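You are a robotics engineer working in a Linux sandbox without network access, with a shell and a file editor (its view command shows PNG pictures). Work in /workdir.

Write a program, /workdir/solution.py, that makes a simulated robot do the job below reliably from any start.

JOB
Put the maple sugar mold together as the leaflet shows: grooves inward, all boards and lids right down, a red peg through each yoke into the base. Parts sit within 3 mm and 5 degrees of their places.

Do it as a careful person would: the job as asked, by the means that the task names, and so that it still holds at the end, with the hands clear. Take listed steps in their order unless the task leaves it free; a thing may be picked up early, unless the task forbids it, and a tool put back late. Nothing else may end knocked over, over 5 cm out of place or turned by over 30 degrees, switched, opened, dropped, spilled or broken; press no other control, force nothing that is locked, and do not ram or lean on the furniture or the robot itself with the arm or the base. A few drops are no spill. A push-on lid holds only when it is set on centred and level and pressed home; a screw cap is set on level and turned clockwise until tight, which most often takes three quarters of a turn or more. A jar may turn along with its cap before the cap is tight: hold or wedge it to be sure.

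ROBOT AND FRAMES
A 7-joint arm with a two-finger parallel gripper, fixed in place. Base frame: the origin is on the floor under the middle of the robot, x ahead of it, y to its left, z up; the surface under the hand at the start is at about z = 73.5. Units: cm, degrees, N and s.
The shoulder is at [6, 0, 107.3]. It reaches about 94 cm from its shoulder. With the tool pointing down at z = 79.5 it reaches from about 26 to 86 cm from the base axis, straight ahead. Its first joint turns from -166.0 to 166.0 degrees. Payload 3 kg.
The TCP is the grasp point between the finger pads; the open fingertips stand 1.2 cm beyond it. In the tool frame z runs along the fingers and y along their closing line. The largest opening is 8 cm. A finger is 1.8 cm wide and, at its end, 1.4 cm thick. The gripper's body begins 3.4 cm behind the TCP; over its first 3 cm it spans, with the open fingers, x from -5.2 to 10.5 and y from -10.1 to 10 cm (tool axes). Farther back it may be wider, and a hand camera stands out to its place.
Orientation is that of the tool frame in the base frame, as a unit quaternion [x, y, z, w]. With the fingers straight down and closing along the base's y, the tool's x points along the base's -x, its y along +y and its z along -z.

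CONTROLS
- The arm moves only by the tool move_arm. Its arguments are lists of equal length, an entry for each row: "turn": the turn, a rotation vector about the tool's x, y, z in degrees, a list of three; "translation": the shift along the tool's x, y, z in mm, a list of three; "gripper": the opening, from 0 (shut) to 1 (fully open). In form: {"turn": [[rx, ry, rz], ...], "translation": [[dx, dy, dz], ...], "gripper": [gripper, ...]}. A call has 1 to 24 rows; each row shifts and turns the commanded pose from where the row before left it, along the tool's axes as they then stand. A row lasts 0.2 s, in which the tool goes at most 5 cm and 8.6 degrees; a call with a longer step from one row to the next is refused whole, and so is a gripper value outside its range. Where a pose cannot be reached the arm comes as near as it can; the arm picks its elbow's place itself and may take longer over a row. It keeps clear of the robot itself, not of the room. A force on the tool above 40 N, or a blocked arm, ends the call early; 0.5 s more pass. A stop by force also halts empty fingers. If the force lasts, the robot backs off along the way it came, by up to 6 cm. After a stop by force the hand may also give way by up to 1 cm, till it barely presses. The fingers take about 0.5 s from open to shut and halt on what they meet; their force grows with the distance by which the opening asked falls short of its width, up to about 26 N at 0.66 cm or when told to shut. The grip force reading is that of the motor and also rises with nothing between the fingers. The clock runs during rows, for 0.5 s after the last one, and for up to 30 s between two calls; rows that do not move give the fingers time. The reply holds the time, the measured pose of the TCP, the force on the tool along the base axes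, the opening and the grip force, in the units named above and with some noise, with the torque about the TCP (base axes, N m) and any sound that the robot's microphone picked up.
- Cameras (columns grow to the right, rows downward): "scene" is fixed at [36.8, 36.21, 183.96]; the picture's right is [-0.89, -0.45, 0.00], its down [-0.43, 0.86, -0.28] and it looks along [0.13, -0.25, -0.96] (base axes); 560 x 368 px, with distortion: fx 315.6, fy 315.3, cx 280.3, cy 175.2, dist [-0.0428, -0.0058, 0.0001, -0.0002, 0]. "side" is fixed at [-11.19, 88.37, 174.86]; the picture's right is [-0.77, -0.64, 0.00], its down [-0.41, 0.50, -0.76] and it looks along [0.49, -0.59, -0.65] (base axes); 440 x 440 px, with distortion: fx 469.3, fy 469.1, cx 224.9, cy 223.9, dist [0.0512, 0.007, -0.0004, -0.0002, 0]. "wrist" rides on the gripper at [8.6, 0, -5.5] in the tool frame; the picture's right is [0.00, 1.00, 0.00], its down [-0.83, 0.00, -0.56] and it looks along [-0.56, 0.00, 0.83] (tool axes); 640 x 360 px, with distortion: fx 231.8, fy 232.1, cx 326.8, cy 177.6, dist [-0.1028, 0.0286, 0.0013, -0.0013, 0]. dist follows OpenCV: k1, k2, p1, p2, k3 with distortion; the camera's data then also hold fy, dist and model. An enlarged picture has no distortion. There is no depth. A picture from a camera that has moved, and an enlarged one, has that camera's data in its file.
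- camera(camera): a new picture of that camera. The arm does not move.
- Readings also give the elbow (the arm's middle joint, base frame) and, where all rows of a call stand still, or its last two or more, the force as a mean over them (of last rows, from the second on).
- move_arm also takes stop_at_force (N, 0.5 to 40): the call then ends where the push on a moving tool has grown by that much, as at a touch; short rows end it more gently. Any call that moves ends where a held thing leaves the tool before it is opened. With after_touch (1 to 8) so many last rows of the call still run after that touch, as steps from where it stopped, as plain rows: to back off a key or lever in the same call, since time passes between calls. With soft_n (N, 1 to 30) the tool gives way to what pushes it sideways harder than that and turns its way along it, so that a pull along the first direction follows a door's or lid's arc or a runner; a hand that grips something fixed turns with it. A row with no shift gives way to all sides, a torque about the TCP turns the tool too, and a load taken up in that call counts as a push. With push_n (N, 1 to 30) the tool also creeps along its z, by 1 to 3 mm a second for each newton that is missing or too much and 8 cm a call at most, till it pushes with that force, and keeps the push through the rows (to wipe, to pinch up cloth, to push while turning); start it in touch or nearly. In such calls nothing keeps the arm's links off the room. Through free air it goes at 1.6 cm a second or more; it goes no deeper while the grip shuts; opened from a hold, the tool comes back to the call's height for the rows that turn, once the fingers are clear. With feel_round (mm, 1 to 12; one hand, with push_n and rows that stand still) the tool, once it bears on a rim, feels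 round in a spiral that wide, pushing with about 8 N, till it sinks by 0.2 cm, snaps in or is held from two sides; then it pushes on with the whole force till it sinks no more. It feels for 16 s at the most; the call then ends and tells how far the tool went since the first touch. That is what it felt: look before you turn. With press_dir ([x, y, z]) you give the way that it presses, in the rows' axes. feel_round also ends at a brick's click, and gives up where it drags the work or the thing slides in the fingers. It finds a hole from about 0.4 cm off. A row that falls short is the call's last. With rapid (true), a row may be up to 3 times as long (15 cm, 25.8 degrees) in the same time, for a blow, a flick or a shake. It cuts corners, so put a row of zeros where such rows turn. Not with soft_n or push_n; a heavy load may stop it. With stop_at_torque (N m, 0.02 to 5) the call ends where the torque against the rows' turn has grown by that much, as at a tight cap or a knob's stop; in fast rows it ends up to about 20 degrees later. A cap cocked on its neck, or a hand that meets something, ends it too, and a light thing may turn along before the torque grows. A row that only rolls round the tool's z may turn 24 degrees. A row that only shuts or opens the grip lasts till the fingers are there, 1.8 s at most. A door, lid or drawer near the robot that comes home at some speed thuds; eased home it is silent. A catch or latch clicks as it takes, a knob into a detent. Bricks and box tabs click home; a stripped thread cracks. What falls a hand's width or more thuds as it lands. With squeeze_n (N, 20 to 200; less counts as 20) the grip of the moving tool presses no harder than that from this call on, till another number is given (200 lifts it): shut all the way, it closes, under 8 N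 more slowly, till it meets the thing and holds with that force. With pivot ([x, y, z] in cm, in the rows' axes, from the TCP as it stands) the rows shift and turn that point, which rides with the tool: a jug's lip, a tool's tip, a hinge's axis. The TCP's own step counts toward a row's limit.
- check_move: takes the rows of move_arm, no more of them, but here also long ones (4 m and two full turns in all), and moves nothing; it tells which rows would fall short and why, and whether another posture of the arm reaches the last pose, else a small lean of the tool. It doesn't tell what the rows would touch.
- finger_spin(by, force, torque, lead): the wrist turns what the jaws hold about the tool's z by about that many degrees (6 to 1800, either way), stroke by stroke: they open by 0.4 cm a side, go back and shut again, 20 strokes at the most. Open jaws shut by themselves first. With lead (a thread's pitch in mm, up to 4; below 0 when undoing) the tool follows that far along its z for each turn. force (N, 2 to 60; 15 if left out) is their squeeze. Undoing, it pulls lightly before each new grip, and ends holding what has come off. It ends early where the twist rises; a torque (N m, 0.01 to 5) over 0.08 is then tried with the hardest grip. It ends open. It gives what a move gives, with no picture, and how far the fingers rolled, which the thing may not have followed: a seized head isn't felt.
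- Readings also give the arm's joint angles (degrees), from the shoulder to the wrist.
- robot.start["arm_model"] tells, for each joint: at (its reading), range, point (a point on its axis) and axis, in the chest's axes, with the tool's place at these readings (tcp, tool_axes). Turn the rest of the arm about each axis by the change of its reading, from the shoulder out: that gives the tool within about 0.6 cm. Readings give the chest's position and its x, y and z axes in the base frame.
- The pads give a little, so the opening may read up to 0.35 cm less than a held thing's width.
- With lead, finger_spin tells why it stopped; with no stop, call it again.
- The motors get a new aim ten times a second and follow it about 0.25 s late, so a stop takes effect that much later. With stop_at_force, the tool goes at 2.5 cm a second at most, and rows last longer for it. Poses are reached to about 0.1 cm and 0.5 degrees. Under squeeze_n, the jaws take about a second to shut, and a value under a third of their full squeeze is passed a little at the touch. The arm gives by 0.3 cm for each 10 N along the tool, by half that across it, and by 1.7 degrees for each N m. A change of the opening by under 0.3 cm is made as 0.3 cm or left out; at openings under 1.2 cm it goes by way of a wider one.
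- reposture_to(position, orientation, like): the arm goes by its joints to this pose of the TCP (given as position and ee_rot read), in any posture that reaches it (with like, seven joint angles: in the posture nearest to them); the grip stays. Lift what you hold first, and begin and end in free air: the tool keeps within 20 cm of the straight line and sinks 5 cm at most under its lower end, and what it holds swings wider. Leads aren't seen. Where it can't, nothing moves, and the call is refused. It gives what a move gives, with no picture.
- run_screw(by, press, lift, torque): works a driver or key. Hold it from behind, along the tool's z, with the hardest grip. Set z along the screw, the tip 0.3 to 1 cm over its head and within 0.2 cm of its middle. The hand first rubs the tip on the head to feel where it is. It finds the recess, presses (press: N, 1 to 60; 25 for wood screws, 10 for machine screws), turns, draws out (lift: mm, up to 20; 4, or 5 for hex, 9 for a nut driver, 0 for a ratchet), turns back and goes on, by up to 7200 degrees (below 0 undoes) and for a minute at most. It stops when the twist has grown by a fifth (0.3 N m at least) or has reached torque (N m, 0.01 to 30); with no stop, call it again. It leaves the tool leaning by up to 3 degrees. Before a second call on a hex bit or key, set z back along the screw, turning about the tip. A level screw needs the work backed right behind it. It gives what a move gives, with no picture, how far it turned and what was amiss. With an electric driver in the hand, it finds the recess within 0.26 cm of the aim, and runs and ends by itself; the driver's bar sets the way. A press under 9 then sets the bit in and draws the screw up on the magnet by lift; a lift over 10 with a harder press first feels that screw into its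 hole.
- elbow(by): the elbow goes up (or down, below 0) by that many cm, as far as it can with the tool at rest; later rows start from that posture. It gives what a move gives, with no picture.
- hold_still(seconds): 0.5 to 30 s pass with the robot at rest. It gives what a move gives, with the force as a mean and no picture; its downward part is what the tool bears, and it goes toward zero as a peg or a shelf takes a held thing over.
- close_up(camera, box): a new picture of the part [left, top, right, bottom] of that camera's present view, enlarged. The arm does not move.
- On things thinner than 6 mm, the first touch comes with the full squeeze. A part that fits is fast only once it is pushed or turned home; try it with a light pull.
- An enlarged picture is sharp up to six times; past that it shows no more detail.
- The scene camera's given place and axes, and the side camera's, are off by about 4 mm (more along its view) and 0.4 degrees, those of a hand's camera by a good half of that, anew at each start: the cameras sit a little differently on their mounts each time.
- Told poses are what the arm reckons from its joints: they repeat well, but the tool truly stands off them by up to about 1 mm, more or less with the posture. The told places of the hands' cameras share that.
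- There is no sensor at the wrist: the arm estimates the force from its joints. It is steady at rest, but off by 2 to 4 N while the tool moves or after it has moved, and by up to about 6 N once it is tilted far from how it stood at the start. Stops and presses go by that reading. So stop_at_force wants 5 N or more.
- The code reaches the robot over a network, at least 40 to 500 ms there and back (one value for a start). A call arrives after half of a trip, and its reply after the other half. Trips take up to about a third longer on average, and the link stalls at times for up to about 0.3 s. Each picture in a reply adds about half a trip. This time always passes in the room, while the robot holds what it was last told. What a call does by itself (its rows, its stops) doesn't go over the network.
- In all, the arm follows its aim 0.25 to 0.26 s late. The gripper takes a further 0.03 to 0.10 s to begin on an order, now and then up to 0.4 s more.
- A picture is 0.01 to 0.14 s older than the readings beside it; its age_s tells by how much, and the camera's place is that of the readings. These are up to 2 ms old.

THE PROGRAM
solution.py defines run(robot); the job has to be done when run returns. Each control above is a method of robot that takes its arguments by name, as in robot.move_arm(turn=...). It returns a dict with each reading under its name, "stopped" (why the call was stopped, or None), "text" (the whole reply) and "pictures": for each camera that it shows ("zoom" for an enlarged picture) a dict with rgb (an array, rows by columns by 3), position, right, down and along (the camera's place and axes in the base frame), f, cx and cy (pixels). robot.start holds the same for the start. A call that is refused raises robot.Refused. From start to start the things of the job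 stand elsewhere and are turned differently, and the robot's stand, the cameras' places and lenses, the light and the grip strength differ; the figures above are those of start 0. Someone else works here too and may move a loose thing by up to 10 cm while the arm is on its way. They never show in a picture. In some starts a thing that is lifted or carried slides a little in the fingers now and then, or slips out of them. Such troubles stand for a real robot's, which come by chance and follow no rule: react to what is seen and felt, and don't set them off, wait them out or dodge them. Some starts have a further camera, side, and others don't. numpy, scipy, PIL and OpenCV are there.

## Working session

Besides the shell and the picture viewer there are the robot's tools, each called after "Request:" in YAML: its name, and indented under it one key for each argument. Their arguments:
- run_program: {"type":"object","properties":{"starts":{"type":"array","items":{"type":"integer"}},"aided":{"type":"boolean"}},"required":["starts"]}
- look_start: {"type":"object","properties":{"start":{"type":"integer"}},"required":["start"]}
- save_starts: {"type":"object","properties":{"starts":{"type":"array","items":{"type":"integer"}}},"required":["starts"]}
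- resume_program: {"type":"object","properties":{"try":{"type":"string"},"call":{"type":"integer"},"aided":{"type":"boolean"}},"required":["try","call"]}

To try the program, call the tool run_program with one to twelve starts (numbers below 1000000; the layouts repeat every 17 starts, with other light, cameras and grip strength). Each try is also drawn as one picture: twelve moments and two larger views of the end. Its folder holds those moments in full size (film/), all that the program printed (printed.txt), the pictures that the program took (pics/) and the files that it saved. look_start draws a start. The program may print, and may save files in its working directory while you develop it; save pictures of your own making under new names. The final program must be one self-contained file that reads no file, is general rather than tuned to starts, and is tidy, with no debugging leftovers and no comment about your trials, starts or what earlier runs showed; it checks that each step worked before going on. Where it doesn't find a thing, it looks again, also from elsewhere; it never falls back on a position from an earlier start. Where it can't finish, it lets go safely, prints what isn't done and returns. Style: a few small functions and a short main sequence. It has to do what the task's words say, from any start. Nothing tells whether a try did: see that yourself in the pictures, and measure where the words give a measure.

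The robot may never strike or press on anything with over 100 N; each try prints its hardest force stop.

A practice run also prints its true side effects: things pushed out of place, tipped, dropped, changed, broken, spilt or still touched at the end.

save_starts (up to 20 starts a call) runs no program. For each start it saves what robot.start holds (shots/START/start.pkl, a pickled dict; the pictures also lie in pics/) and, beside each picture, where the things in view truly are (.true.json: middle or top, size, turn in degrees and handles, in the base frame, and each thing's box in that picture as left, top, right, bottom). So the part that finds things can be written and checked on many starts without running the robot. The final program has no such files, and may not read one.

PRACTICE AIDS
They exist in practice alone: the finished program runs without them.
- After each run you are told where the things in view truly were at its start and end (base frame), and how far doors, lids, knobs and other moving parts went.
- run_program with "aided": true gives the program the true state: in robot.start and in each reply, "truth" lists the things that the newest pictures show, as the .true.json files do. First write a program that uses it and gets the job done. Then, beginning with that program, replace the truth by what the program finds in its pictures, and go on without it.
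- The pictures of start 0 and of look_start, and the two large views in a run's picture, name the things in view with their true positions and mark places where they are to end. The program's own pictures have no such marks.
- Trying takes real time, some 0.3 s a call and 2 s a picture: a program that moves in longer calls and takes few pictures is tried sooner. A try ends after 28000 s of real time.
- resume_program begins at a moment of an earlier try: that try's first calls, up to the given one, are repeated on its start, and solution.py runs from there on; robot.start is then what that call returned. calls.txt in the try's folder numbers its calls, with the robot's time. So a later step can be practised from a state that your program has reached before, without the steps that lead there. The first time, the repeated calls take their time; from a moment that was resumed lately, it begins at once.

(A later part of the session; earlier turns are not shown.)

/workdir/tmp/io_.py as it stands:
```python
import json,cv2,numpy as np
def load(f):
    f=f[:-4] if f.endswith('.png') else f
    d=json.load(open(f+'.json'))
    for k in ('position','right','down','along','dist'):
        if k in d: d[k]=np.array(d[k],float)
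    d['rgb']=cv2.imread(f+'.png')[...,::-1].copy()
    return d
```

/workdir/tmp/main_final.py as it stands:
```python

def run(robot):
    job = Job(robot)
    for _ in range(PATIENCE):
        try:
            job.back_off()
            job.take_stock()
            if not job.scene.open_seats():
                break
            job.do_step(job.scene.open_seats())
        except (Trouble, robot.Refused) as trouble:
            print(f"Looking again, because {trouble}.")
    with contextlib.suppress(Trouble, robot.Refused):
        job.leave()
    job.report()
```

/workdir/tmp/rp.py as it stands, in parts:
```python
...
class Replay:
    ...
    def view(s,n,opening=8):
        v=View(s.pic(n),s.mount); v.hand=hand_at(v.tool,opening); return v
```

```bash
cd /workdir; cat src/p6* src/p3*
```

```text
# ---------------------------------------------------------------- the arm

SHOULDER = np.array([6.0, 0.0, 107.3])
TRAVEL_LEVEL = TABLE + 11.5


class Trouble(Exception):
    """A step did not work; what follows has to look afresh."""


def azimuth(place):
    return heading(place[:3] - SHOULDER)


def posture(tool):
    """The hand's spin, sideways lean and inward lean, counted from the arm's direction."""
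    tool = turn(z=-azimuth(tool[:, 3])) @ tool
    axis = np.cross(tool[:3, 2], UP)
    lean = unit(axis) * np.degrees(np.arctan2(norm(axis), -tool[2, 2]))
    return wrap(heading(-(turn(*-lean) @ tool)[:, 0]) - 45) + 45, lean[0], lean[1]


def posed(place, spin, sideways, inward):
    return shift(*place) @ turn(z=azimuth(place)) @ turn(sideways, inward) @ turn(z=spin) @ DOWN


def stretch_and_fold(tool):
    """How far the arm has to reach from the shoulder to its wrist, and how far the wrist is then bent."""
    hand = apply(tool, (0, 0, -20.7)) - SHOULDER
    along, aside = hand @ tool[:3, 2], norm(np.cross(hand, tool[:3, 2])) - 8.8
    stretch = np.hypot(along, aside)
    forearm = np.arccos(min(1, (stretch ** 2 + 39.3 ** 2 - 32.7 ** 2) / (2 * 39.3 * stretch)))
    return stretch, np.degrees(np.arctan2(aside, along) - forearm) - 12


def reachable(tool):
    (spin, sideways, inward), (stretch, fold) = posture(tool), stretch_and_fold(tool)
    return 30 < stretch < 71.3 and fold < 115 and abs(spin - 45) + 0.8 * abs(sideways) < 147 \
        and inward > -48 and tool[2, 2] < 0.05 and backed(tool, 22)[2, 3] > TABLE + 11


def strain(tool):
    """How awkward a pose is for the arm."""
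    (spin, sideways, inward), (stretch, fold) = posture(tool), stretch_and_fold(tool)
    return ((spin - 45) / 240) ** 2 + (sideways ** 2 + inward ** 2) / 28 ** 2 \
        + max(0, 40 - stretch) ** 2 / 40 + max(0, fold - 95) ** 2 / 200 + min(0, fold) ** 2 / 300


def backed(tool, distance):
    return tool @ shift(z=-distance)


def route(start, goal, level, berth):
    """Five lists of poses: back by berth, up to level, across, down, and ahead by berth to goal.

    The wrist is not wound past its stop; the wider the berth, the more the hand straightens up at the top.
    """
    ends = [np.r_[pose[:3, 3], posture(pose)] for pose in (start, backed(start, berth), backed(goal, berth), goal)]
    tops = [np.r_[end[:2], max(end[2], level), end[3], end[4:] * (1 - berth / 20)] for end in ends[1:3]]
    corners = ends[:2] + tops + ends[2:]
    for a, b in zip(corners, corners[1:]):
        swing = abs(b[3] - a[3]) + abs(azimuth(b) - azimuth(a)) + norm(b[4:] - a[4:])
        shares = np.linspace(0, 1, int(np.ceil(max(norm(b[:3] - a[:3]) / 3, swing / 7) * 1.2 - 1e-6)) + 1)[1:]
        yield [posed(at[:3], *at[3:]) for at in a + np.outer(shares + np.sin(np.pi * shares / 2) ** 2, b - a) / 2]


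class Arm:
    """The robot's arm; load is the part in its fingers, with a pose in the tool frame."""

    def __init__(self, robot):
        self.robot, self.mount, self.skew, self.gripper, self.load = robot, MOUNT, STILL, 1.0, None
        self.read(robot.start)

    def read(self, reply):
        self.stopped, self.opening, self.joints = reply["stopped"], reply["grip_width"], reply["joint angles"]
        self.told = frame(Rotation.from_quat(reply["ee_rot"]).as_matrix(), reply["position"]); self.reply = reply

    @property
    def pose(self):
        return self.told @ self.skew

    @property
    def pressing(self):
        """The options for a move that presses lightly downward."""
        return dict(push_n=8, press_dir=(-self.pose[2, :3]).tolist())

    def solids(self, tool):
        return hand_at(tool, self.opening) + ([(self.load.kind.shape, tool @ self.load.pose)] if self.load else [])

    def follow(self, poses, rest=0, **options):
        """Go through these poses, a row each. True if nothing stopped the arm."""
        rows = [six_of(inv(a) @ b) for a, b in zip([self.pose, *poses], poses)] + [np.zeros(6)] * rest
        for first in range(0, len(rows), 24):
            part = np.array(rows[first:first + 24])
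            self.read(self.robot.move_arm(turn=part[:, 3:].tolist(), translation=(10 * part[:, :3]).tolist(),
                                          gripper=[self.gripper] * len(part), **options))
            if self.stopped: LOG('STOP', self.stopped[:46], self.reply["wrist_force"], self.reply['position'], self.reply['clock'])
            if self.load and self.opening < 0.3:
                name, self.load = self.load.kind.name, None
                raise Trouble(f"the {name} fell out of the fingers")
            if self.stopped:
                return False
        return True

    def move(self, goal, stride=2.0, **options):
        """A straight move with rows of at most stride."""
        way = six_of(inv(self.pose) @ goal)
        count = int(max(norm(way[:3]) / stride, norm(way[3:]) / min(7, 4 * stride))) + 1
        return self.follow([self.pose @ step(way * (i + 1) / count) for i in range(count)], **options)

    def snags(self, legs, obstacles):
        """How bad a route is: it should cross over high, touch nothing and stay within reach."""
        back, up, across, down, ahead = legs
        high = [solid for tool in (back + up)[-1:] + across for solid in self.solids(tool)]
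        if high and (lowest(high) < TRAVEL_LEVEL or collides(high, obstacles, 1.4)):
            return np.inf
        return sum(5 * collides(self.solids(tool), obstacles, 0.1) for tool in (back + up)[1:] + down + ahead) \
            + sum(stretch > 71.6 or fold > 120 for stretch, fold in map(stretch_and_fold, sum(legs, [])))

    def plan(self, goal, obstacles):
        """The poses of the lowest route to goal that is clear, else of the least bad one."""
        berths = (0, 6, 12) if max(self.pose[2, 2], goal[2, 2]) < -0.75 else (6, 12)
        least, best = np.inf, None
        for rise, berth in sorted(itertools.product(np.arange(0, 40, 1.5), berths), key=lambda w: w[0] + 2 * w[1]):
            legs = list(route(self.pose, goal, TRAVEL_LEVEL + rise, berth))
            snags = self.snags(legs, obstacles)
            if snags < least or least == np.inf:
                least, best = snags, legs
            if least == 0:
                break
        if least >= 1 or berth: LOG('route', least, rise, berth, [len(l) for l in best])
        return sum(best, [])

    def travel(self, goal, obstacles):
        """Go to goal, round the obstacles."""
        if abs(self.joints[2]) > 75 and not self.load:
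            LOG('untangle', self.joints)
            self.untangle()
        if not self.follow(self.plan(goal, obstacles), rest=1):
            raise Trouble("the arm was stopped on its way")
        miss = six_of(inv(self.pose) @ goal)
        if norm(miss[:3]) > 1.5 or norm(miss[3:]) > 6:
            LOG('miss', miss, posture(goal), self.reply['joint angles'])
            self.untangle()
            raise Trouble("the arm fell short")

    def untangle(self):
        """Rise and take up the arm's usual posture."""
        self.move(raised(self.pose, max(0, SHOULDER[2] - self.pose[2, 3])), 4)
        angle = azimuth(self.pose[:, 3])
        home = posed(SHOULDER + 48 * turn(z=angle)[:3, 0], 0, 0, 0)
        self.read(self.robot.reposture_to(position=home[:3, 3].tolist(), like=[angle, 0, 0, 115, 0, 65, 0],
                                          orientation=Rotation.from_matrix(home[:3, :3]).as_quat().tolist()))

    def settle(self, goal, marks, tolerance):
        """Nudge the sticking joints until the marks (points in the tool frame) lie under or over their goals."""
        for _ in range(9):
            errors = apply(goal, marks) - apply(self.pose, marks)
            if norm(errors[:, :2], axis=1).max() < tolerance and abs(errors[:, 2].mean()) < 0.1:
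                break
            twist = six_of(goal @ inv(self.pose))[3:]
            twist = np.where(abs(twist) > 0.17, twist, 0)
            middle = apply(self.pose, marks.mean(0))
            gain = 1.0 if norm(errors.mean(0)) > 0.15 else 0.6
            self.move(shift(*middle + gain * errors.mean(0)) @ turn(*gain * twist) @ shift(*-middle) @ self.pose)
        LOG('settle', _, (errors[:, :2] * 10).round(1).tolist())

    def set_opening(self, opening):
        self.gripper = float(np.clip(opening / 8, 0, 1))
        self.follow([], rest=3)

    def look(self, points=None):
        """A picture from the wrist, enlarged around these points."""
        self.read(self.robot.hold_still(seconds=0.5))
        low, high = np.array([0, 0]), np.array([640, 360])
        if points is not None:
            seen = apply(inv(self.pose @ self.mount), points)
            pixels = np.clip((327, 178) + 232 * seen[:, :2] / np.maximum(seen[:, 2:], 0.1), low, high)
            half = np.array([16, 9]) * np.clip(max((np.ptp(pixels, axis=0) / 2 + 10) / (16, 9)), 5, 20)
            middle = np.clip((pixels.min(0) + pixels.max(0)) / 2, low + half, high - half)
            low, high = middle - half, middle + half
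        reply = self.robot.close_up(camera="wrist", box=[int(v) for v in (*low, *high)])
        view = View(reply["pictures"]["zoom"], self.mount)
        view.hand, self.skew = self.solids(view.tool), frame((inv(self.told) @ view.tool)[:3, :3], 0)
        return view

# ---------------------------------------------------------------- the parts

TABLE = 73.5
GROOVES, GROOVE_WIDTH = (-10.4, -5.2, 0.0, 5.2, 10.4), 0.94
RACK_SLOTS = (-8.4, -4.2, 0.0, 4.2, 8.4)
STILL, ACROSS, DOWN = np.eye(4), turn(z=90), turn(y=180)
HALF_TURN = [STILL, turn(z=180)]


class Kind:
    """A sort of thing.

    count: how many there are; seats: the kinds and poses of the parts that it holds;
    stance: how it stands; same: turns that leave it as it is;
    width, grip_z: where the fingers take it; entry: how deep it goes into its seat; foot: a corner of its foot.
    """

    def __init__(self, name, shape, count=1, seats=(), stance=STILL, same=HALF_TURN,
                 width=0.0, grip_z=0.0, entry=0.0, foot=(0, 0)):
        self.name, self.shape, self.count, self.seats, self.stance, self.same = name, shape, count, seats, stance, same
        self.width, self.grip_z, self.entry, self.foot = width, grip_z, entry, foot

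    @functools.cache
    def filled(self, seats):
        """Its shape with parts in these seats."""
        return sum((self.seats[s][0].shape.placed(self.seats[s][1]) for s in seats), self.shape)


SIDE = Kind("side board", block(
    YELLOW, box(28, (-0.65, 0.25), (0, 4.8)), box(23, (-0.65, 0.25), (0, 5.6)),
    *[box(x, (-0.65, 0.25), (0, 5.6)) for x in gaps((0,), 26.62, 28)],
    *[box(x, 1.3, (0, 5.6)) for x in gaps(GROOVES, GROOVE_WIDTH, 23)]),
    count=2, same=[STILL], width=1.3, grip_z=4.7, entry=0.8, foot=(14, 0))
CROSS = Kind("cross board", block(RUST, box(5.6, 0.8, (0, 4.8)), bevel=0.14, spacing=0.15),
             count=5, width=0.8, grip_z=3.7, entry=4.8, foot=(2.8, 0))
YOKE = Kind("yoke", block(DARK, box(10, 1.6, (1.8, 3.2)), *[box(x, 1.6, (0, 3.2)) for x in gaps((0,), 7.9, 10)],
                          spacing=0.2) + ring(DARK, 3.2, 0.47),
            count=2, width=1.6, grip_z=3.4, entry=2.6, foot=(3.9, 0))
PEG = Kind("peg", ring(YELLOW, 0, 0.265, face=-UP) + rod(YELLOW, 0.35, 6.6, 0.4)
           + ring(RED, 6.5, 0.8, face=-UP) + rod(RED, 6.7, 8.3, 0.895) + ring(RED, 8.6, 0.665),
           count=2, same=[turn(z=a) for a in range(0, 360, 30)], width=1.8, grip_z=7.9, entry=6.5)
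LID = Kind("lid", block(ORANGE, box(6.2, 5, (0.8, 1.5)), box(4.76, 4.16, (0, 0.8)), bevel=0.12, spacing=0.2)
           + ring(DARK, 1.55, 0.9, face=-UP) + rod(DARK, 1.7, 3.3, 0.895) + ring(DARK, 3.6, 0.665),
           count=4, width=1.8, grip_z=3.0, entry=0.8, foot=(2.4, 2.1))
PARTS = (SIDE, CROSS, YOKE, PEG, LID)

BASE = Kind("base", block(
    ORANGE, box(31.2, 11.6, (0, 1.6)), *[box(31.2, y, (0, 2.4)) for y in gaps((-3.15, 3.15), 1.45, 11.6)],
    *[box(x, 11.6, (0, 2.4)) for x in gaps((0,), 28.17, 31.2)], spacing=0.5)
    + ring(ORANGE, 2.4, 0.46, -12.4) + ring(ORANGE, 2.4, 0.46, 12.4),
    seats=[(SIDE, side @ shift(0, -3.15, 1.6)) for side in HALF_TURN]
    + [(CROSS, shift(x, 0, 2.4) @ ACROSS) for x in GROOVES]
    + [(YOKE, shift(x, 0, 4.6) @ ACROSS) for x in (-12.4, 12.4)]
    + [(PEG, shift(x, 0, 1.3)) for x in (-12.4, 12.4)]
    + [(LID, shift(x, 0, 6.4) @ ACROSS) for x in (-7.8, -2.6, 2.6, 7.8)])
RIM_HEIGHT = 2.4
# The base's top edges: a frame in the middle of each, with y pointing inward, and its half length.
RIMS = [(turn(z=angle) @ shift(0, -across, RIM_HEIGHT), along)
        for angle, across, along in ((0, 5.8, 15.6), (90, 15.6, 5.8), (180, 5.8, 15.6), (270, 15.6, 5.8))]
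SIDE_RACK = Kind("side board rack", block(
    BROWN, box(12.85, 9.6, (0, 0.6)), *[box(12.85, y, (0, 1.95)) for y in gaps((-2.7, 2.7), 1.45, 9.6)]),
    seats=[(SIDE, side @ shift(0, -2.7, 0.6)) for side in HALF_TURN])
CROSS_RACK = Kind("cross board rack", block(
    BROWN, box(7.4, 21, (0, 0.6)), *[box(7.4, y, (0, 1.8)) for y in gaps(RACK_SLOTS, 0.96, 21)],
    *[box(x, 21, (0, 1.8)) for x in gaps((0,), 5.8, 7.4)]),
    seats=[(CROSS, shift(0, y, 0.6)) for y in RACK_SLOTS])
PEG_BLOCK = Kind("peg block", block(BROWN, box(9.6, 4.35, (0, 4.35)), spacing=0.25),
                 seats=[(PEG, shift(x, 0, 0.6)) for x in (-2.5, 2.5)])
LEAFLET = Kind("leaflet", block(PAPER, box((-0.2, 0), 42, (0, 30)), spacing=0.7), stance=shift(z=0.55) @ turn(y=30))
FIXTURES = (SIDE_RACK, CROSS_RACK, PEG_BLOCK, LEAFLET)

BODY = block(DARK, box(6.4, 20.2, (-10.5, -3.5)), box((-5.2, 0), 5, (-10.5, -4)), box((6, 10.5), 6, (-10.5, -4.3)),
             box(10, 10, (-28, -9)), spacing=1)
FINGER = block(DARK, box(1.9, (0.06, 1.5), (-1.0, 1.15)), box(2.2, (0.6, 2.2), (-2.2, -0.7)),
               box(2.4, (1, 2.9), (-3.6, -2)))


def hand_at(tool, opening):
    return [(BODY, tool)] + [(FINGER, tool @ side @ shift(y=opening / 2)) for side in HALF_TURN]


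class Thing:
    """Something on the table, with the parts that sit in its seats."""

    def __init__(self, kind, pose, seats=()):
        self.kind, self.pose = kind, pose
        self.parts = {seat: Thing(kind.seats[seat][0], pose @ kind.seats[seat][1]) for seat in seats}

    @property
    def whole(self):
        return self.kind.filled(tuple(sorted(self.parts)))

    @property
    def middle(self):
        return apply(self.pose, self.kind.shape.middle)

    @property
    def corners(self):
        return apply(self.pose, self.kind.shape.corners)

    @property
    def upright(self):
        return self.pose[2, 2] > 0.99

    def members(self):
        return [self, *self.parts.values()]

    def move_to(self, pose):
        motion = pose @ inv(self.pose)
        for member in self.members():
            member.pose = motion @ member.pose


@contextlib.contextmanager
def moved(part, pose):
    """Suppose for a while that the part had this pose."""
    actual, part.pose = part.pose, pose
    yield
    part.pose = actual
```

```bash
cd /workdir; cat src/p4*; cat tmp/build.sh; cat tmp/rp.py; cat tmp/sum.sh; cat tmp/ov.py
```

```text
# ---------------------------------------------------------------- fitting shapes to pictures

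MOUNT = shift(8.565, 0, -5.513) @ turn(y=-34.24) @ turn(z=90)
LIGHT_AND_HUES = np.array([[1, 1, 1], [6, -6, 0], [0, 5, -5]], np.float32) / 3
RANDOM = np.random.default_rng(0)


class View:
    """An enlarged, undistorted picture from the wrist, with the poses of the tool and of the camera."""

    def __init__(self, picture, mount):
        told = frame(np.c_[picture["right"], picture["down"], picture["along"]], picture["position"])
        self.tool = step(six_of(told)) @ inv(MOUNT)
        self.camera, self.hand = self.tool @ mount, []
        self.f, self.centre = picture["f"], np.array([picture["cx"], picture["cy"]])
        self.rgb = picture["rgb"].astype(np.float32)
        self.tones = np.log(cv2.GaussianBlur(self.rgb, (0, 0), 0.7) + 14) @ LIGHT_AND_HUES.T

    def pixels(self, points):
        seen = apply(inv(self.camera), points)
        return self.centre + self.f * seen[..., :2] / np.maximum(seen[..., 2:], 0.1)

    def covers(self, pixels, margin=3):
        return ((pixels > margin) & (pixels < np.array(self.rgb.shape[1::-1]) - 1 - margin)).all(-1)

    def sample(self, pixels):
        return cv2.remap(self.tones, pixels.astype(np.float32), None, cv2.INTER_LINEAR,
                         borderMode=cv2.BORDER_REPLICATE)


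def visible_edges(view, shape, pose, others):
    """The points and tangents, in the base frame, of those edge samples that the view can show."""
    eye = view.camera[:3, 3]
    points, probes = (apply(pose, p) for p in shape.outline(apply(inv(pose), eye)))
    keep = np.flatnonzero(view.covers(view.pixels(points)))
    for other, place in [(shape, pose), *view.hand, *others]:
        local = inv(place)
        keep = keep[~other.hides(apply(local, probes[keep]), apply(local, eye))]
    return points[keep], shape.tangents[keep] @ pose[:3, :3].T


def edge_profiles(view, points, tangents, pivot, reach):
    """Edge strength across each sample, and how a small step of the pivot frame moves the sample."""
    pixels = view.pixels(points)
    along = unit(view.pixels(points + 0.01 * tangents) - pixels)
    across = along[:, ::-1] * (1, -1)
    moves = [(view.pixels(apply(pivot @ step(d) @ inv(pivot), points)) - pixels) / 1e-3 for d in 1e-3 * np.eye(6)]
    line = pixels[:, None] + np.arange(-reach - 1, reach + 2)[:, None] * across[:, None]
    tones = np.mean([view.sample(line + k * along[:, None]) for k in (-3, -1.5, 0, 1.5, 3)], 0)
    return norm(tones[:, 2:] - tones[:, :-2], axis=2), dot(np.array(moves), across).T


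def best_step(strength, motion, sigma):
    """Annealed random search for the step that lays the most samples on edges."""
    reach = strength.shape[1] // 2
    merit = strength ** 2 / (strength ** 2 + 0.15 ** 2)
    best, spread = np.zeros((1, 6)), 1.0
    blur = max(1.0, np.median(norm(motion * sigma, axis=1)) / 4)
    for _ in range(5):
        wide = ndimage.gaussian_filter1d(ndimage.maximum_filter1d(merit, int(blur) | 1), max(blur / 2, 0.6))
        tries = np.r_[best, best[RANDOM.integers(len(best), size=900)] + RANDOM.normal(size=(900, 6)) * sigma * spread]
        column = np.clip(np.rint(tries @ motion.T).astype(int) + reach, 0, 2 * reach)
        score = wide[np.arange(len(wide)), column].mean(1) - 0.004 * ((tries / sigma) ** 2).sum(1)
        best, spread, blur = tries[np.argsort(-score)[:12]], spread * 0.5, max(1.0, blur * 0.55)
    return best[0]


def edge_peaks(strength):
    """For each column of the profiles: the place of its peak, if it is one, and the peak's merit."""
    left, mid, right = strength[:, :-2], strength[:, 1:-1], strength[:, 2:]
    peak = (mid > left) & (mid >= right)
    columns = np.arange(mid.shape[1]) - mid.shape[1] // 2
    places = columns + (right - left) / (2 * np.maximum(2 * mid - left - right, 1e-6))
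    return np.where(peak, places, 99), peak * mid ** 2 / (mid ** 2 + 0.12 ** 2)


class Fit:
    """The pose of a shape in some views, sought within about sigma (a step of the pivot frame) of a guess.

    support is the share of its edges that the pictures bear out, in the direction where that is least.
    """

    def __init__(self, views, shape, guess, sigma, others=(), pivot=None):
        self.views, self.guess, self.pivot = views, guess, guess if pivot is None else pivot
        self.pose, self.moved, self.information = guess, np.zeros(6), np.zeros((6, 6))
        self.support = self.share = 0.0
        sigma = np.array(sigma, float)
        for window in (None, 2.5, 1.5, 1.0):
            seen = [(view, *visible_edges(view, shape, self.pose, others)) for view in views]
            self.count = sum(len(points) for _, points, _ in seen)
            if self.count < 12:
                return
            strength, motion = self.profiles(seen, 6)
            if window:
                change = self.polish(strength, motion, sigma, window)
            else:
                reach = int(np.clip(3 * np.percentile(norm(motion * sigma, axis=1), 90), 6, 90))
                change = best_step(*self.profiles(seen, reach, 1 + self.count // 500), sigma)
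            self.moved = six_of(step(self.moved) @ step(change))
            self.pose = self.pivot @ step(self.moved) @ inv(self.pivot) @ guess

    def profiles(self, seen, reach, thin=1):
        each = [edge_profiles(view, points[::thin], tangents[::thin], self.pivot @ step(self.moved), reach)
                for view, points, tangents in seen if len(points)]
        return map(np.concatenate, zip(*each))

    def polish(self, strength, motion, sigma, window):
        """Robust least squares on the nearest edge peaks."""
        places, merit = edge_peaks(strength)
        change, rows = np.zeros(6), np.arange(len(places))
        for _ in range(6):
            miss = places - (motion @ change)[:, None]
            weights = merit * np.exp(-0.5 * (miss / window) ** 2)
            pick = weights.argmax(1)
            weighted = motion.T * weights[rows, pick] / 1.5 ** 2
            self.information = weighted @ motion
            change = change + np.linalg.solve(self.information + np.diag(sigma ** -2.0),
                                              weighted @ miss[rows, pick] - (self.moved + change) / sigma ** 2)
        matched, ways = (merit * (abs(miss) < 1.5)).max(1) > 0.4, unit(motion[:, :3])
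        self.share, spare = matched.mean(), 6 * np.eye(3)
        self.support = eigvalsh(ways[matched].T @ ways[matched] + self.share * spare, ways.T @ ways + spare)[0]
        return change

    def steadied(self, sigma):
        """The pose blended with a guess that is good to sigma, unless the picture contradicts it."""
        noise = inv(self.information + 1e-3 * np.eye(6)) + np.diag([0.01, 0.01, 0.01, 0.04, 0.04, 0.04]) ** 2
        prior = np.diag(np.square(sigma))
        weighted = np.linalg.solve(noise + prior, self.moved)
        if self.moved @ weighted > 20:
            return self.pose
        return self.pivot @ step(prior @ weighted) @ inv(self.pivot) @ self.guess


def calibrated_mount(fits):
    """The camera's seat on the hand that makes all these fits of one flat-lying thing agree."""
    arm_noise = 0.03 ** 2 * np.eye(6)
    weights = [np.linalg.cholesky(inv(inv(f.information) / 4 + arm_noise)).T for f in fits]
    seen = [inv(f.views[0].camera) @ f.pose for f in fits]
    lying = shift(*fits[0].pose[:2, 3], TABLE) @ turn(z=heading(fits[0].pose[:, 0]))

    def misfit(x):
        errors = [w @ six_of(inv(lying @ step(x[6:])) @ f.views[0].tool @ MOUNT @ step(x[:6]) @ s)
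                  for w, f, s in zip(weights, fits, seen)]
        return np.concatenate([*errors, x / ([0.25] * 6 + [5, 5, 0.07, 0.06, 0.06, 5])])

    return MOUNT @ step(least_squares(misfit, np.zeros(12)).x[:6])


cd /workdir; (cat src/p[1-8]*.py; echo "PATIENCE, SEED, STOP_AT, TIP, DROP, CHANCE, ROWS = 10, 0, None, {}, {}, 0, (3, 11)"; echo "FORGET = {}"; echo "$1"; cat tmp/debug_head.py src/p9*.py) > solution.py; python3 -c "import solution"
from snap import *
from snap import _LOG
class Replay:
    def __init__(s,run):
        s.d=rundir(run); s.N=sorted(int(f.split('/')[-1].split('_')[0]) for f in glob.glob(s.d+'/pics/*zoom.png')); s.mount=MOUNT
        sc=Scene(); sc.update([s.view(n) for n in s.N[:4]],None); s.scene=sc
        fits=[Fit([s.view(n)],BASE.shape,sc.base.pose,[0.4,0.4,0.3,0.4,0.4,1],sc.solids(sc.base)) for n in s.N[4:9]]
        s.mount=calibrated_mount(fits); s.fits=fits
    def pic(s,n):
        j=json.load(open(f'{s.d}/pics/{n:03d}_zoom.json')); j['rgb']=cv2.imread(f'{s.d}/pics/{n:03d}_zoom.png')[...,::-1]; return j
    def view(s,n,opening=8):
        v=View(s.pic(n),s.mount); v.hand=hand_at(v.tool,opening); return v
#!/bin/bash
# usage: sum.sh RUN : notable events per start
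for d in /workdir/runs/$1_*; do echo "== ${d##*_}"; awk '/^=== pick/{k=$3} /^=== insert/{n=$3} /^gap/{ if ($2>(k=="yoke"?0.72:0.33)) printf "gap %s%s %s; ", k, n, $2} /^TROUBLE/{printf "\n  %s\n", $0} /^seek/{printf "seek %s %s; ", $2, $0 ~ /board/ ? $4 : $3} /^=== (set down|push|drag)/{printf "%s; ", $2} /^miss/{printf "miss; "} /^route/{if ($2>=1) printf "badroute %s; ", $2} END{print ""}' $d/log.txt; done
import sys,pickle,cv2,glob
from mont import mont
d=sorted(glob.glob('/workdir/runs/*'+sys.argv[1]))[-1]
L=pickle.load(open(d+'/overlays.pkl','rb')); ims=[]
for a in sys.argv[2:]:
    if a.lstrip('-').isdigit():
        im=cv2.imdecode(L[int(a)],1); cv2.putText(im,a,(3,14),0,0.5,(0,255,255),1); ims.append(im)
    else: ims.append(sorted(glob.glob(d+'/pics/*'+a.split(':')[0]+'*.png'))[int(a.split(':')[1]) if ':' in a else -1])
mont('/workdir/tmp/a.png',ims,2 if len(ims)>1 else 1)
```

```bash
cd /workdir; cat tmp/debug_head.py; cat tmp/final.py; sed -n 425,530p runs/041_start312/calls.txt | cut -c1-200
```

```text
_LOG, _PICS, _SNAPS = [], [], []
np.set_printoptions(precision=2, suppress=True, linewidth=200)
def LOG(*a):
    _LOG.append(' '.join('%.2f' % x if isinstance(x, (float, np.floating)) else ' '.join(str(x).split()) for x in a))
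def DRAW(view, shape, pose, others):
    if not _PICS or _PICS[-1][0] is not view:
        if _PICS: _PICS[-1] = (None, cv2.imencode('.jpg', _PICS[-1][1])[1])
        _PICS.append((view, np.clip(view.rgb[..., ::-1] * 1.4, 0, 255).astype(np.uint8)))
    _LOG[-1] += ' #%d' % (len(_PICS) - 1)
    for u in view.pixels(visible_edges(view, shape, pose, others)[0]):
        cv2.circle(_PICS[-1][1], tuple(int(x) for x in u * 16), 9, (0, 255, 0), -1, cv2.LINE_AA, 4)
def SNAP(what, scene, views, kind=None):
    _SNAPS.append(dict(what=what, kind=kind and kind.name, tint=scene.tint,
        views=[(cv2.imencode('.png', v.rgb.astype(np.uint8))[1], v.tool, v.camera, v.f, v.centre, norm((v.hand[1][1] - v.hand[2][1])[:3, 3])) for v in views],
        things=[(t.kind.name, t.pose, {s: p.pose for s, p in t.parts.items()}) for t in scene.things]))
    LOG('snap', len(_SNAPS) - 1, what)
def FLUSH():
    import resource, time
    LOG('peak MB', resource.getrusage(0).ru_maxrss // 1024, 'cpu', time.process_time())
    open('log.txt', 'w').write('\n'.join(_LOG) + '\n')
    import pickle
    pickle.dump(_SNAPS, open('snaps.pkl', 'wb'))
    pickle.dump([im if v is None else cv2.imencode('.jpg', im)[1] for v, im in _PICS], open('overlays.pkl', 'wb'))
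class Enough(Exception):
    pass
class WRAP:
    """own fault injection: opens the fingers in a row of the move after a pick"""
    def __init__(self, robot):
        self._r, self.drop, self.n = robot, None, {}
        if 'scene' not in robot.start.get('pictures', {}): self.start = dict(robot.start, pictures=robot.camera(camera='scene')['pictures'])
        self.rng = np.random.default_rng(int(abs(robot.start['position'][0]) * 100) + SEED)
    def __getattr__(self, name):
        return getattr(self._r, name)
    def move_arm(self, **k):
        if self.drop is None:
            return self._r.move_arm(**k)
        (row, w), self.drop = self.drop, None
        row = min(row, len(k['turn']) - 2)
        k = dict(turn=k['turn'][:row + 2], translation=k['translation'][:row + 2], gripper=[0.0] * row + [min(1, (w + 0.8) / 8)] * 2)
        self._r.move_arm(**k)
        r = self._r.move_arm(turn=[[0, 0, 0]] * 5, translation=[[0, 0, 0]] * 5, gripper=[k['gripper'][-1]] * 2 + [0.0] * 3)
        LOG('INJECTED', row, r['position'])
        return r
def INJECT(job):
    w, arm = job.arm.robot, job.arm
    name = arm.load.kind.name
    n = w.n[name] = w.n.get(name, 0) + 1
    if n == 1 and name in FORGET:
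        for t in job.scene.things:
            if t.kind.name == FORGET[name]: t.parts = {}; LOG('FORGOT', t.kind.name)
    if STOP_AT == name: raise Enough()
    if n in TIP.get(name, ()):
        pose = next(free_spots(job.scene, arm.load, resting(arm.load.kind.shape, STILL), inv(arm.load.pose), arm.opening))[1]
        tool = raised(pose, 4) @ inv(arm.load.pose) @ turn(x=w.rng.choice([-35, 35]))
        job.go(tool); arm.set_opening(7); arm.move(raised(arm.pose, 8)); LOG('TIPPED'); arm.set_opening(0)
    elif n in DROP.get(name, ()) or w.rng.random() < CHANCE:
        w.drop = (int(w.rng.integers(*ROWS)), arm.opening)
import glob,re
s=''.join(open(f).read() for f in sorted(glob.glob('/workdir/src/p[1-8]*.py'))).rstrip('\n')+'\n\n'+open('/workdir/tmp/main_final.py').read()
s=s.replace('; self.reply = reply','')
s=re.sub(r'^ *(if .*: |for .*: )?(LOG|SNAP|DRAW|INJECT)\(.*\n','',s,flags=re.M)
s=re.sub(r'\n{3,}(# -----)',r'\n\n\n\1',s)
s=re.sub(r'([^\n])\n\n(# -----)',r'\1\n\n\n\2',s)
assert not re.search(r'LOG|SNAP|DRAW|INJECT|\.reply',s)
open('/workdir/tmp/final_solution.py','w').write(s)
compile(s,'x','exec'); print(s.count('\n'),'lines; longest',max(map(len,s.split('\n'))))
425 725.2 s move_arm
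426 726.7 s move_arm
427 731.5 s move_arm
428 732.7 s hold_still
429 732.8 s close_up
430 734.0 s hold_still
431 734.2 s close_up
432 735.5 s move_arm
433 736.4 s move_arm
434 738.0 s move_arm
435 739.7 s move_arm
436 741.2 s move_arm
437 743.0 s move_arm
438 744.2 s hold_still
439 744.4 s close_up
440 749.1 s move_arm
441 750.2 s hold_still
442 750.3 s close_up
443 751.7 s move_arm
444 753.5 s move_arm
445 755.0 s move_arm
446 756.6 s move_arm
447 762.1 s move_arm
448 763.2 s hold_still
449 763.4 s close_up
450 764.6 s hold_still
451 764.8 s close_up
452 766.1 s move_arm
453 767.0 s move_arm
454 768.6 s move_arm
455 770.2 s move_arm
456 771.7 s move_arm
457 773.7 s move_arm
458 774.9 s hold_still
459 775.1 s close_up
460 779.6 s move_arm
461 780.7 s hold_still
462 780.9 s close_up
463 782.2 s move_arm
464 784.0 s move_arm
465 785.5 s move_arm
466 787.1 s move_arm
467 792.6 s move_arm
468 793.7 s move_arm
469 794.8 s hold_still
470 794.9 s close_up
471 796.1 s hold_still
472 796.3 s close_up
473 797.8 s move_arm
474 798.6 s move_arm
475 799.4 s move_arm
476 800.3 s move_arm
477 801.1 s move_arm
478 802.0 s move_arm
479 802.8 s move_arm
480 803.6 s move_arm
481 804.5 s move_arm
482 805.4 s move_arm
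483 807.0 s move_arm
484 808.7 s move_arm
485 810.1 s move_arm
486 812.2 s move_arm
487 813.4 s hold_still
488 813.6 s close_up
489 816.0 s move_arm
490 821.4 s move_arm
491 822.5 s move_arm
492 823.6 s hold_still
493 823.7 s close_up
494 827.3 s move_arm
495 828.4 s hold_still
496 828.5 s close_up
497 832.1 s move_arm
498 833.2 s hold_still
499 833.3 s close_up
500 836.8 s move_arm
501 838.0 s hold_still
502 838.1 s close_up
503 845.4 s move_arm
504 846.8 s move_arm
505 848.0 s hold_still
506 848.1 s close_up
507 853.7 s move_arm
508 856.6 s move_arm
509 857.7 s hold_still
510 857.9 s close_up
511 869.5 s move_arm
512 870.7 s hold_still
513 870.8 s close_up
514 875.0 s move_arm
515 876.1 s hold_still
516 876.2 s close_up
517 880.3 s move_arm
518 881.5 s hold_still
519 881.6 s close_up
520 896.7 s move_arm
521 898.9 s move_arm
522 900.1 s hold_still
523 900.2 s close_up
524 904.3 s move_arm
525 905.5 s hold_still
526 905.6 s close_up
527 909.9 s move_arm
528 911.1 s hold_still
529 911.2 s close_up
530 920.7 s move_arm
```

```bash
cd /workdir; bash tmp/build.sh 'PATIENCE=5'; ls runs/041_start312; ls runs/041_start312/pics | tail -80 | tr '\n' ' '
```

```text
calls.txt
film
film.png
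pics
printed.txt
solution.py
805_zoom.json 805_zoom.png 807_zoom.json 807_zoom.png 823_zoom.json 823_zoom.png 825_zoom.json 825_zoom.png 840_zoom.json 840_zoom.png 842_zoom.json 842_zoom.png 859_zoom.json 859_zoom.png 862_zoom.json 862_zoom.png 865_zoom.json 865_zoom.png 869_zoom.json 869_zoom.png 873_zoom.json 873_zoom.png 877_zoom.json 877_zoom.png 880_zoom.json 880_zoom.png 882_zoom.json 882_zoom.png 886_zoom.json 886_zoom.png 889_zoom.json 889_zoom.png 892_zoom.json 892_zoom.png 895_zoom.json 895_zoom.png 899_zoom.json 899_zoom.png 903_zoom.json 903_zoom.png 909_zoom.json 909_zoom.png 912_zoom.json 912_zoom.png 915_zoom.json 915_zoom.png 918_zoom.json 918_zoom.png 922_zoom.json 922_zoom.png 926_zoom.json 926_zoom.png 929_zoom.json 929_zoom.png 931_zoom.json 931_zoom.png 946_zoom.json 946_zoom.png 948_zoom.json 948_zoom.png 964_zoom.json 964_zoom.png 966_zoom.json 966_zoom.png 970_zoom.json 970_zoom.png 973_zoom.json 973_zoom.png 976_zoom.json 976_zoom.png 979_zoom.json 979_zoom.png 983_zoom.json 983_zoom.png 987_zoom.json 987_zoom.png 990_zoom.json 990_zoom.png 992_zoom.json 992_zoom.png 
```

Request:
run_program:
  starts: [312]

```text
start 312: the program ran to its end; ended at 835 s after 500 calls; force stops 0; side effects: none; picture: runs/043_start312/film.png
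truly, at the start (base frame, cm): sugar mold base middle [62.1, 11.0, 74.7], turned 16.0 degrees; grooved side board middle [74.9, 43.9, 76.9], turned -95.0 degrees; grooved side board middle [69.5, 44.4, 76.9], turned 85.0 degrees; cross board middle [51.0, 42.1, 76.5], turned -94.0 degrees; cross board middle [50.7, 38.0, 76.5], turned -94.0 degrees; cross board middle [50.4, 33.8, 76.5], turned -94.0 degrees; cross board middle [50.2, 29.6, 76.5], turned -94.0 degrees; cross board middle [49.9, 25.4, 76.5], turned -94.0 degrees; dark yoke middle [49.2, -11.2, 75.1], turned 102.0 degrees; red peg middle [62.5, -33.2, 78.4], turned -72.0 degrees; dark yoke middle [53.2, -19.7, 75.1], turned -95.0 degrees; red peg middle [67.2, -31.6, 78.4], turned -72.0 degrees; press lid middle [63.1, -10.7, 75.3], turned -69.0 degrees; press lid middle [67.1, -22.6, 75.3], turned -97.0 degrees; press lid middle [81.9, -10.7, 75.3], turned -68.0 degrees; press lid middle [79.7, -20.9, 75.3], turned -114.0 degrees
truly, at the end (base frame, cm): sugar mold base middle [61.9, 10.9, 74.7], turned 16.0 degrees; grooved side board middle [62.8, 7.9, 77.9], turned -164.0 degrees; grooved side board middle [61.1, 14.0, 77.9], turned 16.0 degrees; cross board middle [56.9, 9.5, 78.3], turned -164.0 degrees; cross board middle [51.8, 8.1, 78.3], turned 16.0 degrees; cross board middle [61.9, 11.0, 78.3], turned 16.0 degrees; cross board middle [66.9, 12.4, 78.3], turned 16.0 degrees; cross board middle [71.9, 13.8, 78.3], turned 16.0 degrees; dark yoke middle [50.0, 7.5, 79.7], turned -165.0 degrees; red peg middle [50.0, 7.5, 79.1], turned -44.0 degrees; dark yoke middle [73.8, 14.2, 79.7], turned 16.0 degrees; red peg middle [73.8, 14.2, 79.1], turned -45.0 degrees; press lid middle [69.5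, 13.0, 81.7], turned 15.0 degrees; press lid middle [59.5, 10.2, 81.7], turned 15.0 degrees; press lid middle [64.5, 11.6, 81.7], turned 16.0 degrees; press lid middle [54.4, 8.7, 81.7], turned -164.0 degrees
done 15 [] 835.1
```

```bash
cd /workdir; cp tmp/final_solution.py solution.py; grep -n "=== pick lid" runs/043_start312/log.txt | head -1; awk '/=== pick lid/{p=1} p' runs/043_start312/log.txt | cut -c1-210; grep -n "^mount\|^spread" runs/043_start312/log.txt; cat tmp/t65.py
```

```text
300:=== pick lid [ 63.06 -10.64 73.5 0. 0. 22.36] grip [ 0. 0. 3. 0. -0. 0.] 0.00 1.80 4.20 [32.92 0. -0. ] 683.80
=== pick lid [ 63.06 -10.64 73.5 0. 0. 22.36] grip [ 0. 0. 3. 0. -0. 0.] 0.00 1.80 4.20 [32.92 0. -0. ] 683.80
confirm lid 0.65 203 [ 0.11 -0.08 0.03 -0.02 0.02 -0.7 ] #48
settle 2 [[-0.1, -0.6]]
grip 1.70 40.50 [-0.3, 0.5, 1.0]
=== insert 14 698.80
hold 0.66 124 [ 0.03 0.03 -0.07 0.16 0.36 0.15] 1.70 #49
confirm base 0.76 1140 [-0.07 -0.02 -0.04 0.08 0.05 -0.05] #50
part 1 0.93 144 [-0.05 -0.02 -0. 0.14 -0.01 -0.03]
part 0 0.82 150 [ 0.03 -0.02 0. -0.08 -0.01 0.14]
part 6 1.00 49 [ 0.02 -0.04 0. 0.21 0.03 0.1 ]
part 5 0.93 49 [ 0.02 -0.03 0. -0.03 0.03 -0.19]
part 4 0.70 104 [ 0.02 0.01 0.01 0.11 0.02 -0.04]
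part 3 0.80 87 [ 0.01 0.03 0. -0.29 -0.01 0.02]
part 2 0.85 86 [ 0.02 0.06 0.01 -0.59 0.05 -0.21]
settle 5 [[-0.3, 0.1], [-0.2, 0.2]]
enter [[23.8, 21.0, 4.3], [-24.3, -20.9, 4.4]] [0.2, -0.3, 0.0]
STOP stopped in row 5: the force on the tool change [0.1, -0.3, 1.3] [69.5, 13.11, 82.85] 715.40
gap 0.09 [[23.9, 20.4, 0.8], [-24.2, -21.5, 1.0]] [0.1, -0.3, 1.3] [0.08, 0.04, 0.19]
confirm base 0.82 1357 [-0.01 -0.01 0.02 0.05 0.06 0.05] #51
sits 14 0.96 202 [-0.02 -0.09 0.09 -0.17 -0.76 -0.21] 0.17 #51
=== pick lid [ 81.8 -10.49 73.5 -0. 0. 22.27] grip [ 0. 0. 3. 0. -0. 0.] 0.00 1.80 4.20 [30.16 0. -0. ] 719.90
confirm lid 0.70 203 [ 0.11 -0.23 0.05 -0.02 0.01 0.13] #52
settle 0 [[0.1, -0.6]]
grip 1.70 40.90 [-0.1, 1.6, 0.9]
=== insert 13 732.70
hold 0.59 124 [-0.01 0.02 -0.12 -0.08 -0.11 0.06] 1.70 #53
confirm base 0.77 1414 [ 0.04 0.03 0. -0.07 0.13 0.1 ] #54
part 1 0.89 108 [-0.07 -0.02 -0.01 0.08 0. -0.02]
part 0 0.78 148 [ 0.01 -0.01 0.01 -0.03 -0.01 0.09]
part 5 0.97 33 [ 0.03 -0.01 0. -0.1 0.03 -0.06]
part 4 0.95 47 [ 0.03 0.02 0. -0.18 0.04 -0.2 ]
part 3 0.57 103 [ 0.01 0.02 0.01 0.23 -0. -0.13]
part 2 0.64 87 [ 0.03 0.03 0.01 0.19 0.05 -0.45]
settle 8 [[0.2, -0.4], [0.2, -0.5]]
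enter [[23.7, 20.6, 4.8], [-24.2, -21.4, 4.7]] [0.8, 0.8, 0.7]
STOP stopped in row 5: the force on the tool change [-0.4, 0.2, 1.2] [64.51, 11.55, 82.86] 753.10
gap 0.05 [[23.3, 20.6, 0.5], [-24.7, -21.4, 0.5]] [-0.4, 0.2, 1.2] [0.1, -0.07, 0.24]
confirm base 0.83 1433 [-0.02 0. -0.01 0. 0.07 -0. ] #55
sits 13 0.96 202 [-0.09 -0.01 0.12 -0.35 -1.27 -0.29] 0.23 #55
=== pick lid [ 79.61 -20.68 73.5 0. -0. 155.67] grip [ 0. 0. 3. -0. -0. -90.] -0.00 1.80 4.20 [81.36 0. -0. ] 757.80
confirm lid 0.73 209 [ 0.14 -0.2 0.04 -0. -0.03 0.89] #56
settle 0 [[0.4, -0.3]]
grip 1.70 40.90 [0.2, 0.0, 0.0]
=== insert 11 770.30
hold 0.60 179 [ 0.02 0.03 -0.08 -0.12 -0.36 -0.05] 1.70 #57
confirm base 0.83 747 [ 0.07 0.02 0.03 0.2 -0.36 -0.2 ] #58
part 1 0.88 79 [-0.01 -0.04 -0. 0.39 0. -0.05]
part 0 0.88 85 [ 0.02 -0.02 0. -0.11 0. 0.01]
part 2 0.85 74 [ 0.05 0.01 0. -0.1 0.03 -0.13]
settle 1 [[-0.2, 0.1], [-0.3, -0.0]]
enter [[24.1, 21.0, 4.5], [-23.8, -21.1, 4.8]] [-0.2, 0.7, 2.9]
STOP stopped in row 5: the force on the tool change [-1.3, 2.5, 3.7] [54.46, 8.71, 82.88] 785.10
gap 0.05 [[23.5, 21.0, 0.4], [-24.3, -21.2, 0.7]] [-1.3, 2.5, 3.7] [-0.28, -0.14, 0.22]
confirm base 0.91 1049 [-0.01 0.04 -0.03 -0.03 0.11 0.01] #59
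sits 11 0.95 209 [-0.06 0.06 0.07 -0.89 0.57 -0.13] 0.17 #59
=== pick lid [ 67.08 -22.51 73.5 0. -0. -6.85] grip [ 0. 0. 3. 0. -0. 0.] 0.00 1.80 4.20 [13.39 0. -0. ] 789.90
confirm lid 0.72 203 [ 0.07 -0.17 0.02 0.01 -0.01 -0.02] #60
settle 0 [[0.4, 0.0]]
grip 1.70 41.00 [0.4, 0.3, 1.0]
=== insert 12 802.20
hold 0.60 123 [ 0.01 0.02 -0.1 -0.17 -0.95 -0.17] 1.70 #61
confirm base 0.76 1444 [-0.04 -0.06 0.06 -0.03 0.27 0.23] #62
part 1 0.59 23 [-0.06 0.01 -0. -0.08 0. -0.02]
part 0 0.88 108 [ 0.03 -0. 0. -0.11 -0.02 0.07]
part 4 0.72 32 [-0.05 0.03 -0. -0.05 -0.06 0.07]
part 3 1.00 33 [ 0.03 -0.02 0. 0.09 0.03 0.13]
part 2 0.83 40 [-0.01 0.06 0. -0.32 -0. -0.07]
settle 8 [[0.0, -0.1], [0.0, -0.1]]
enter [[24.0, 21.2, 4.3], [-24.0, -20.8, 4.4]] [1.7, 0.1, 1.1]
STOP stopped in row 5: the force on the tool change [-0.3, -1.1, 3.1] [59.48, 10.11, 82.8] 823.40
gap -0.02 [[24.4, 21.0, -0.3], [-23.6, -21.0, -0.1]] [-0.3, -1.1, 3.1] [-0.09, 0.07, -0.01]
confirm base 0.83 1477 [ 0. 0.04 -0.01 0.01 0.13 0.02] #63
sits 12 0.95 202 [-0.05 0.01 0.07 -0.4 -1.31 -0.38] 0.17 #63
peak MB 253 cpu 49.75
27:spread [np.float64(0.0), np.float64(0.1), np.float64(0.1), np.float64(0.09), np.float64(0.05)]
28:mount [ 0.21 -0. -0.2 -0.02 -0.11 -0.02]
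from rp import *
from rp import _LOG
R=Replay('041_start312'); print(six_of(inv(MOUNT)@R.mount),[round(f.support,2) for f in R.fits])
pickle.dump(R.mount,open('m312.pkl','wb'))
base=Thing(BASE,shift(61.9,10.9,TABLE)@turn(z=15.4),range(11))
sc=Scene(); sc.base=base; sc.things=[base]
V=[R.view(n) for n in (440,444)]; print(sc.confirm(base,V,LOOSE),six_of(base.pose)); P0=base.pose.copy()
ims=[]
for hold,mold in ((455,457),(476,478)):
    v=R.view(hold,1.8)
    for k in range(4):
        g=inv(shift(z=3)@turn(z=90*k)@DOWN); f=Fit([v],LID.shape,v.tool@g,[0.3,0.03,0.45,0.4,3,3],pivot=v.tool)
        if k==0 or f.support>best.support: best=f
    print('hold',best.support,best.count,best.moved); ims.append(draw(v,[(LID.shape,best.pose)],gain=2.2))
    load=inv(v.tool)@best.pose
    v=R.view(mold,1.8); v.hand=v.hand+[(LID.shape,v.tool@load)]
    for t in range(6):
        base.move_to(P0); _LOG.clear(); s=sc.confirm(base,[v],NUDGED); print(' mold',_LOG[0])
        if t<2:
          for seat in (0,1):
            f=Fit([v],SIDE.shape,base.pose@BASE.seats[seat][1],[0.07, 0.06, 0.02, 0.7, 0.05, 0.15],sc.solids(base.parts[seat])); print('    side',f.support.round(2),f.count,f.moved)
    ims.append(draw(v,[(base.whole,base.pose)],gain=2.2))
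cv2.imwrite('a.png',np.vstack([np.hstack(ims[:2]),np.hstack(ims[2:])]))
```

```bash
cd /workdir/tmp; ls ../runs/041_start312/pics | grep png | awk -F_ '$1>=430 && $1<=545' | tr '\n' ' '; ls ../runs/043_start312/pics | grep png | awk -F_ '$1>=430 && $1<=545' | tr '\n' ' '; cat mont.py; cat snap.py; cat > t66.py <<'E'
from rp import *
R=Replay('041_start312')
ims=[np.clip(R.view(n).rgb[...,::-1]*2.0,0,255).astype(np.uint8) for n in (455,457,465,486)]
cv2.imwrite('a.png',np.vstack([np.hstack(ims[:2]),np.hstack(ims[2:])]))
E
python3 t66.py
```

```text
433_zoom.png 436_zoom.png 440_zoom.png 444_zoom.png 447_zoom.png 455_zoom.png 457_zoom.png 465_zoom.png 468_zoom.png 476_zoom.png 478_zoom.png 486_zoom.png 489_zoom.png 496_zoom.png 498_zoom.png 507_zoom.png 510_zoom.png 518_zoom.png 520_zoom.png 537_zoom.png 542_zoom.png 545_zoom.png 430_zoom.png 433_zoom.png 437_zoom.png 441_zoom.png 444_zoom.png 454_zoom.png 456_zoom.png 468_zoom.png 471_zoom.png 479_zoom.png 481_zoom.png 497_zoom.png 500_zoom.png 509_zoom.png 511_zoom.png 519_zoom.png 522_zoom.png 530_zoom.png 532_zoom.png import cv2,sys,numpy as np
def mont(out,files,cols,w=640,h=360,rot=False,gain=1.0):
    s=[]
    for f in files:
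        im=cv2.imread(f) if isinstance(f,str) else f
        if rot: im=im[::-1,::-1]
        k=min(w/im.shape[1],h/im.shape[0]); im=cv2.resize(im,None,fx=k,fy=k,interpolation=cv2.INTER_CUBIC)
        c=np.zeros((h,w,3),np.uint8); c[:im.shape[0],:im.shape[1]]=np.clip(im[:h,:w]*gain,0,255)
        if isinstance(f,str): cv2.putText(c,f.split('/')[-1][:-4],(3,14),0,0.5,(0,255,255),1)
        s.append(c)
    while len(s)%cols: s.append(s[0]*0)
    cv2.imwrite(out,np.vstack([np.hstack(s[i:i+cols]) for i in range(0,len(s),cols)]))
import glob,sys,pickle,time,json
exec(''.join(open(f).read() for f in sorted(glob.glob('/workdir/src/p[1-8]*.py')))+open('/workdir/tmp/debug_head.py').read())
from mont import mont
from io_ import load
KINDS={k.name:k for k in (*PARTS,BASE,*FIXTURES)}
def rundir(s): return sorted(glob.glob('/workdir/runs/*'+s))[-1]
def snaps(s): return pickle.load(open(rundir(s)+'/snaps.pkl','rb'))
def mkview(rgb,tool,cam,f,c,opening):
    t=tool@MOUNT
    w=View(dict(rgb=rgb,f=f,cx=c[0],cy=c[1],right=t[:3,0],down=t[:3,1],along=t[:3,2],position=t[:3,3]),inv(tool)@cam)
    w.hand=hand_at(tool,opening); return w
def unpack(sn):
    views=[mkview(cv2.imdecode(v[0],1),*v[1:]) for v in sn['views']]
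    sc=Scene(); sc.absent=[]; sc.tint=sn['tint']; sc.views=views
    for name,pose,parts in sn['things']:
        t=Thing(KINDS[name],pose,parts)
        for s,p in parts.items(): t.parts[s].pose=p
        sc.things.append(t)
        if t.kind is BASE: sc.base=t
    return sc,views
def run_mount(d): return MOUNT@step(np.array(open(d+'/log.txt').read().split('mount [')[1].split(']')[0].split(),float))
def draw(view,items,others=(),k=1,gain=1.2):
    im=cv2.resize(np.clip(view.rgb[...,::-1]*float(gain),0,255).astype(np.uint8),None,fx=k,fy=k,interpolation=cv2.INTER_CUBIC)
    for i,(s,p) in enumerate(items):
        P,_=visible_edges(view,s,p,[x for j,x in enumerate(items) if j!=i]+list(others))
        for u in view.pixels(P): cv2.circle(im,tuple(int(x) for x in ((u+.5)*k-.5)*16),6+4*k,(0,255,0) if i%2==0 else (255,255,0),-1,cv2.LINE_AA,4)
    return im
def crop(im,view,pts,k,w=426,h=540):
    c=((view.pixels(pts).mean(0)+.5)*k).astype(int); im=cv2.copyMakeBorder(im,h,h,w,w,0)
    return im[c[1]+h-h//2:c[1]+h+h//2,c[0]+w-w//2:c[0]+w+w//2]
```

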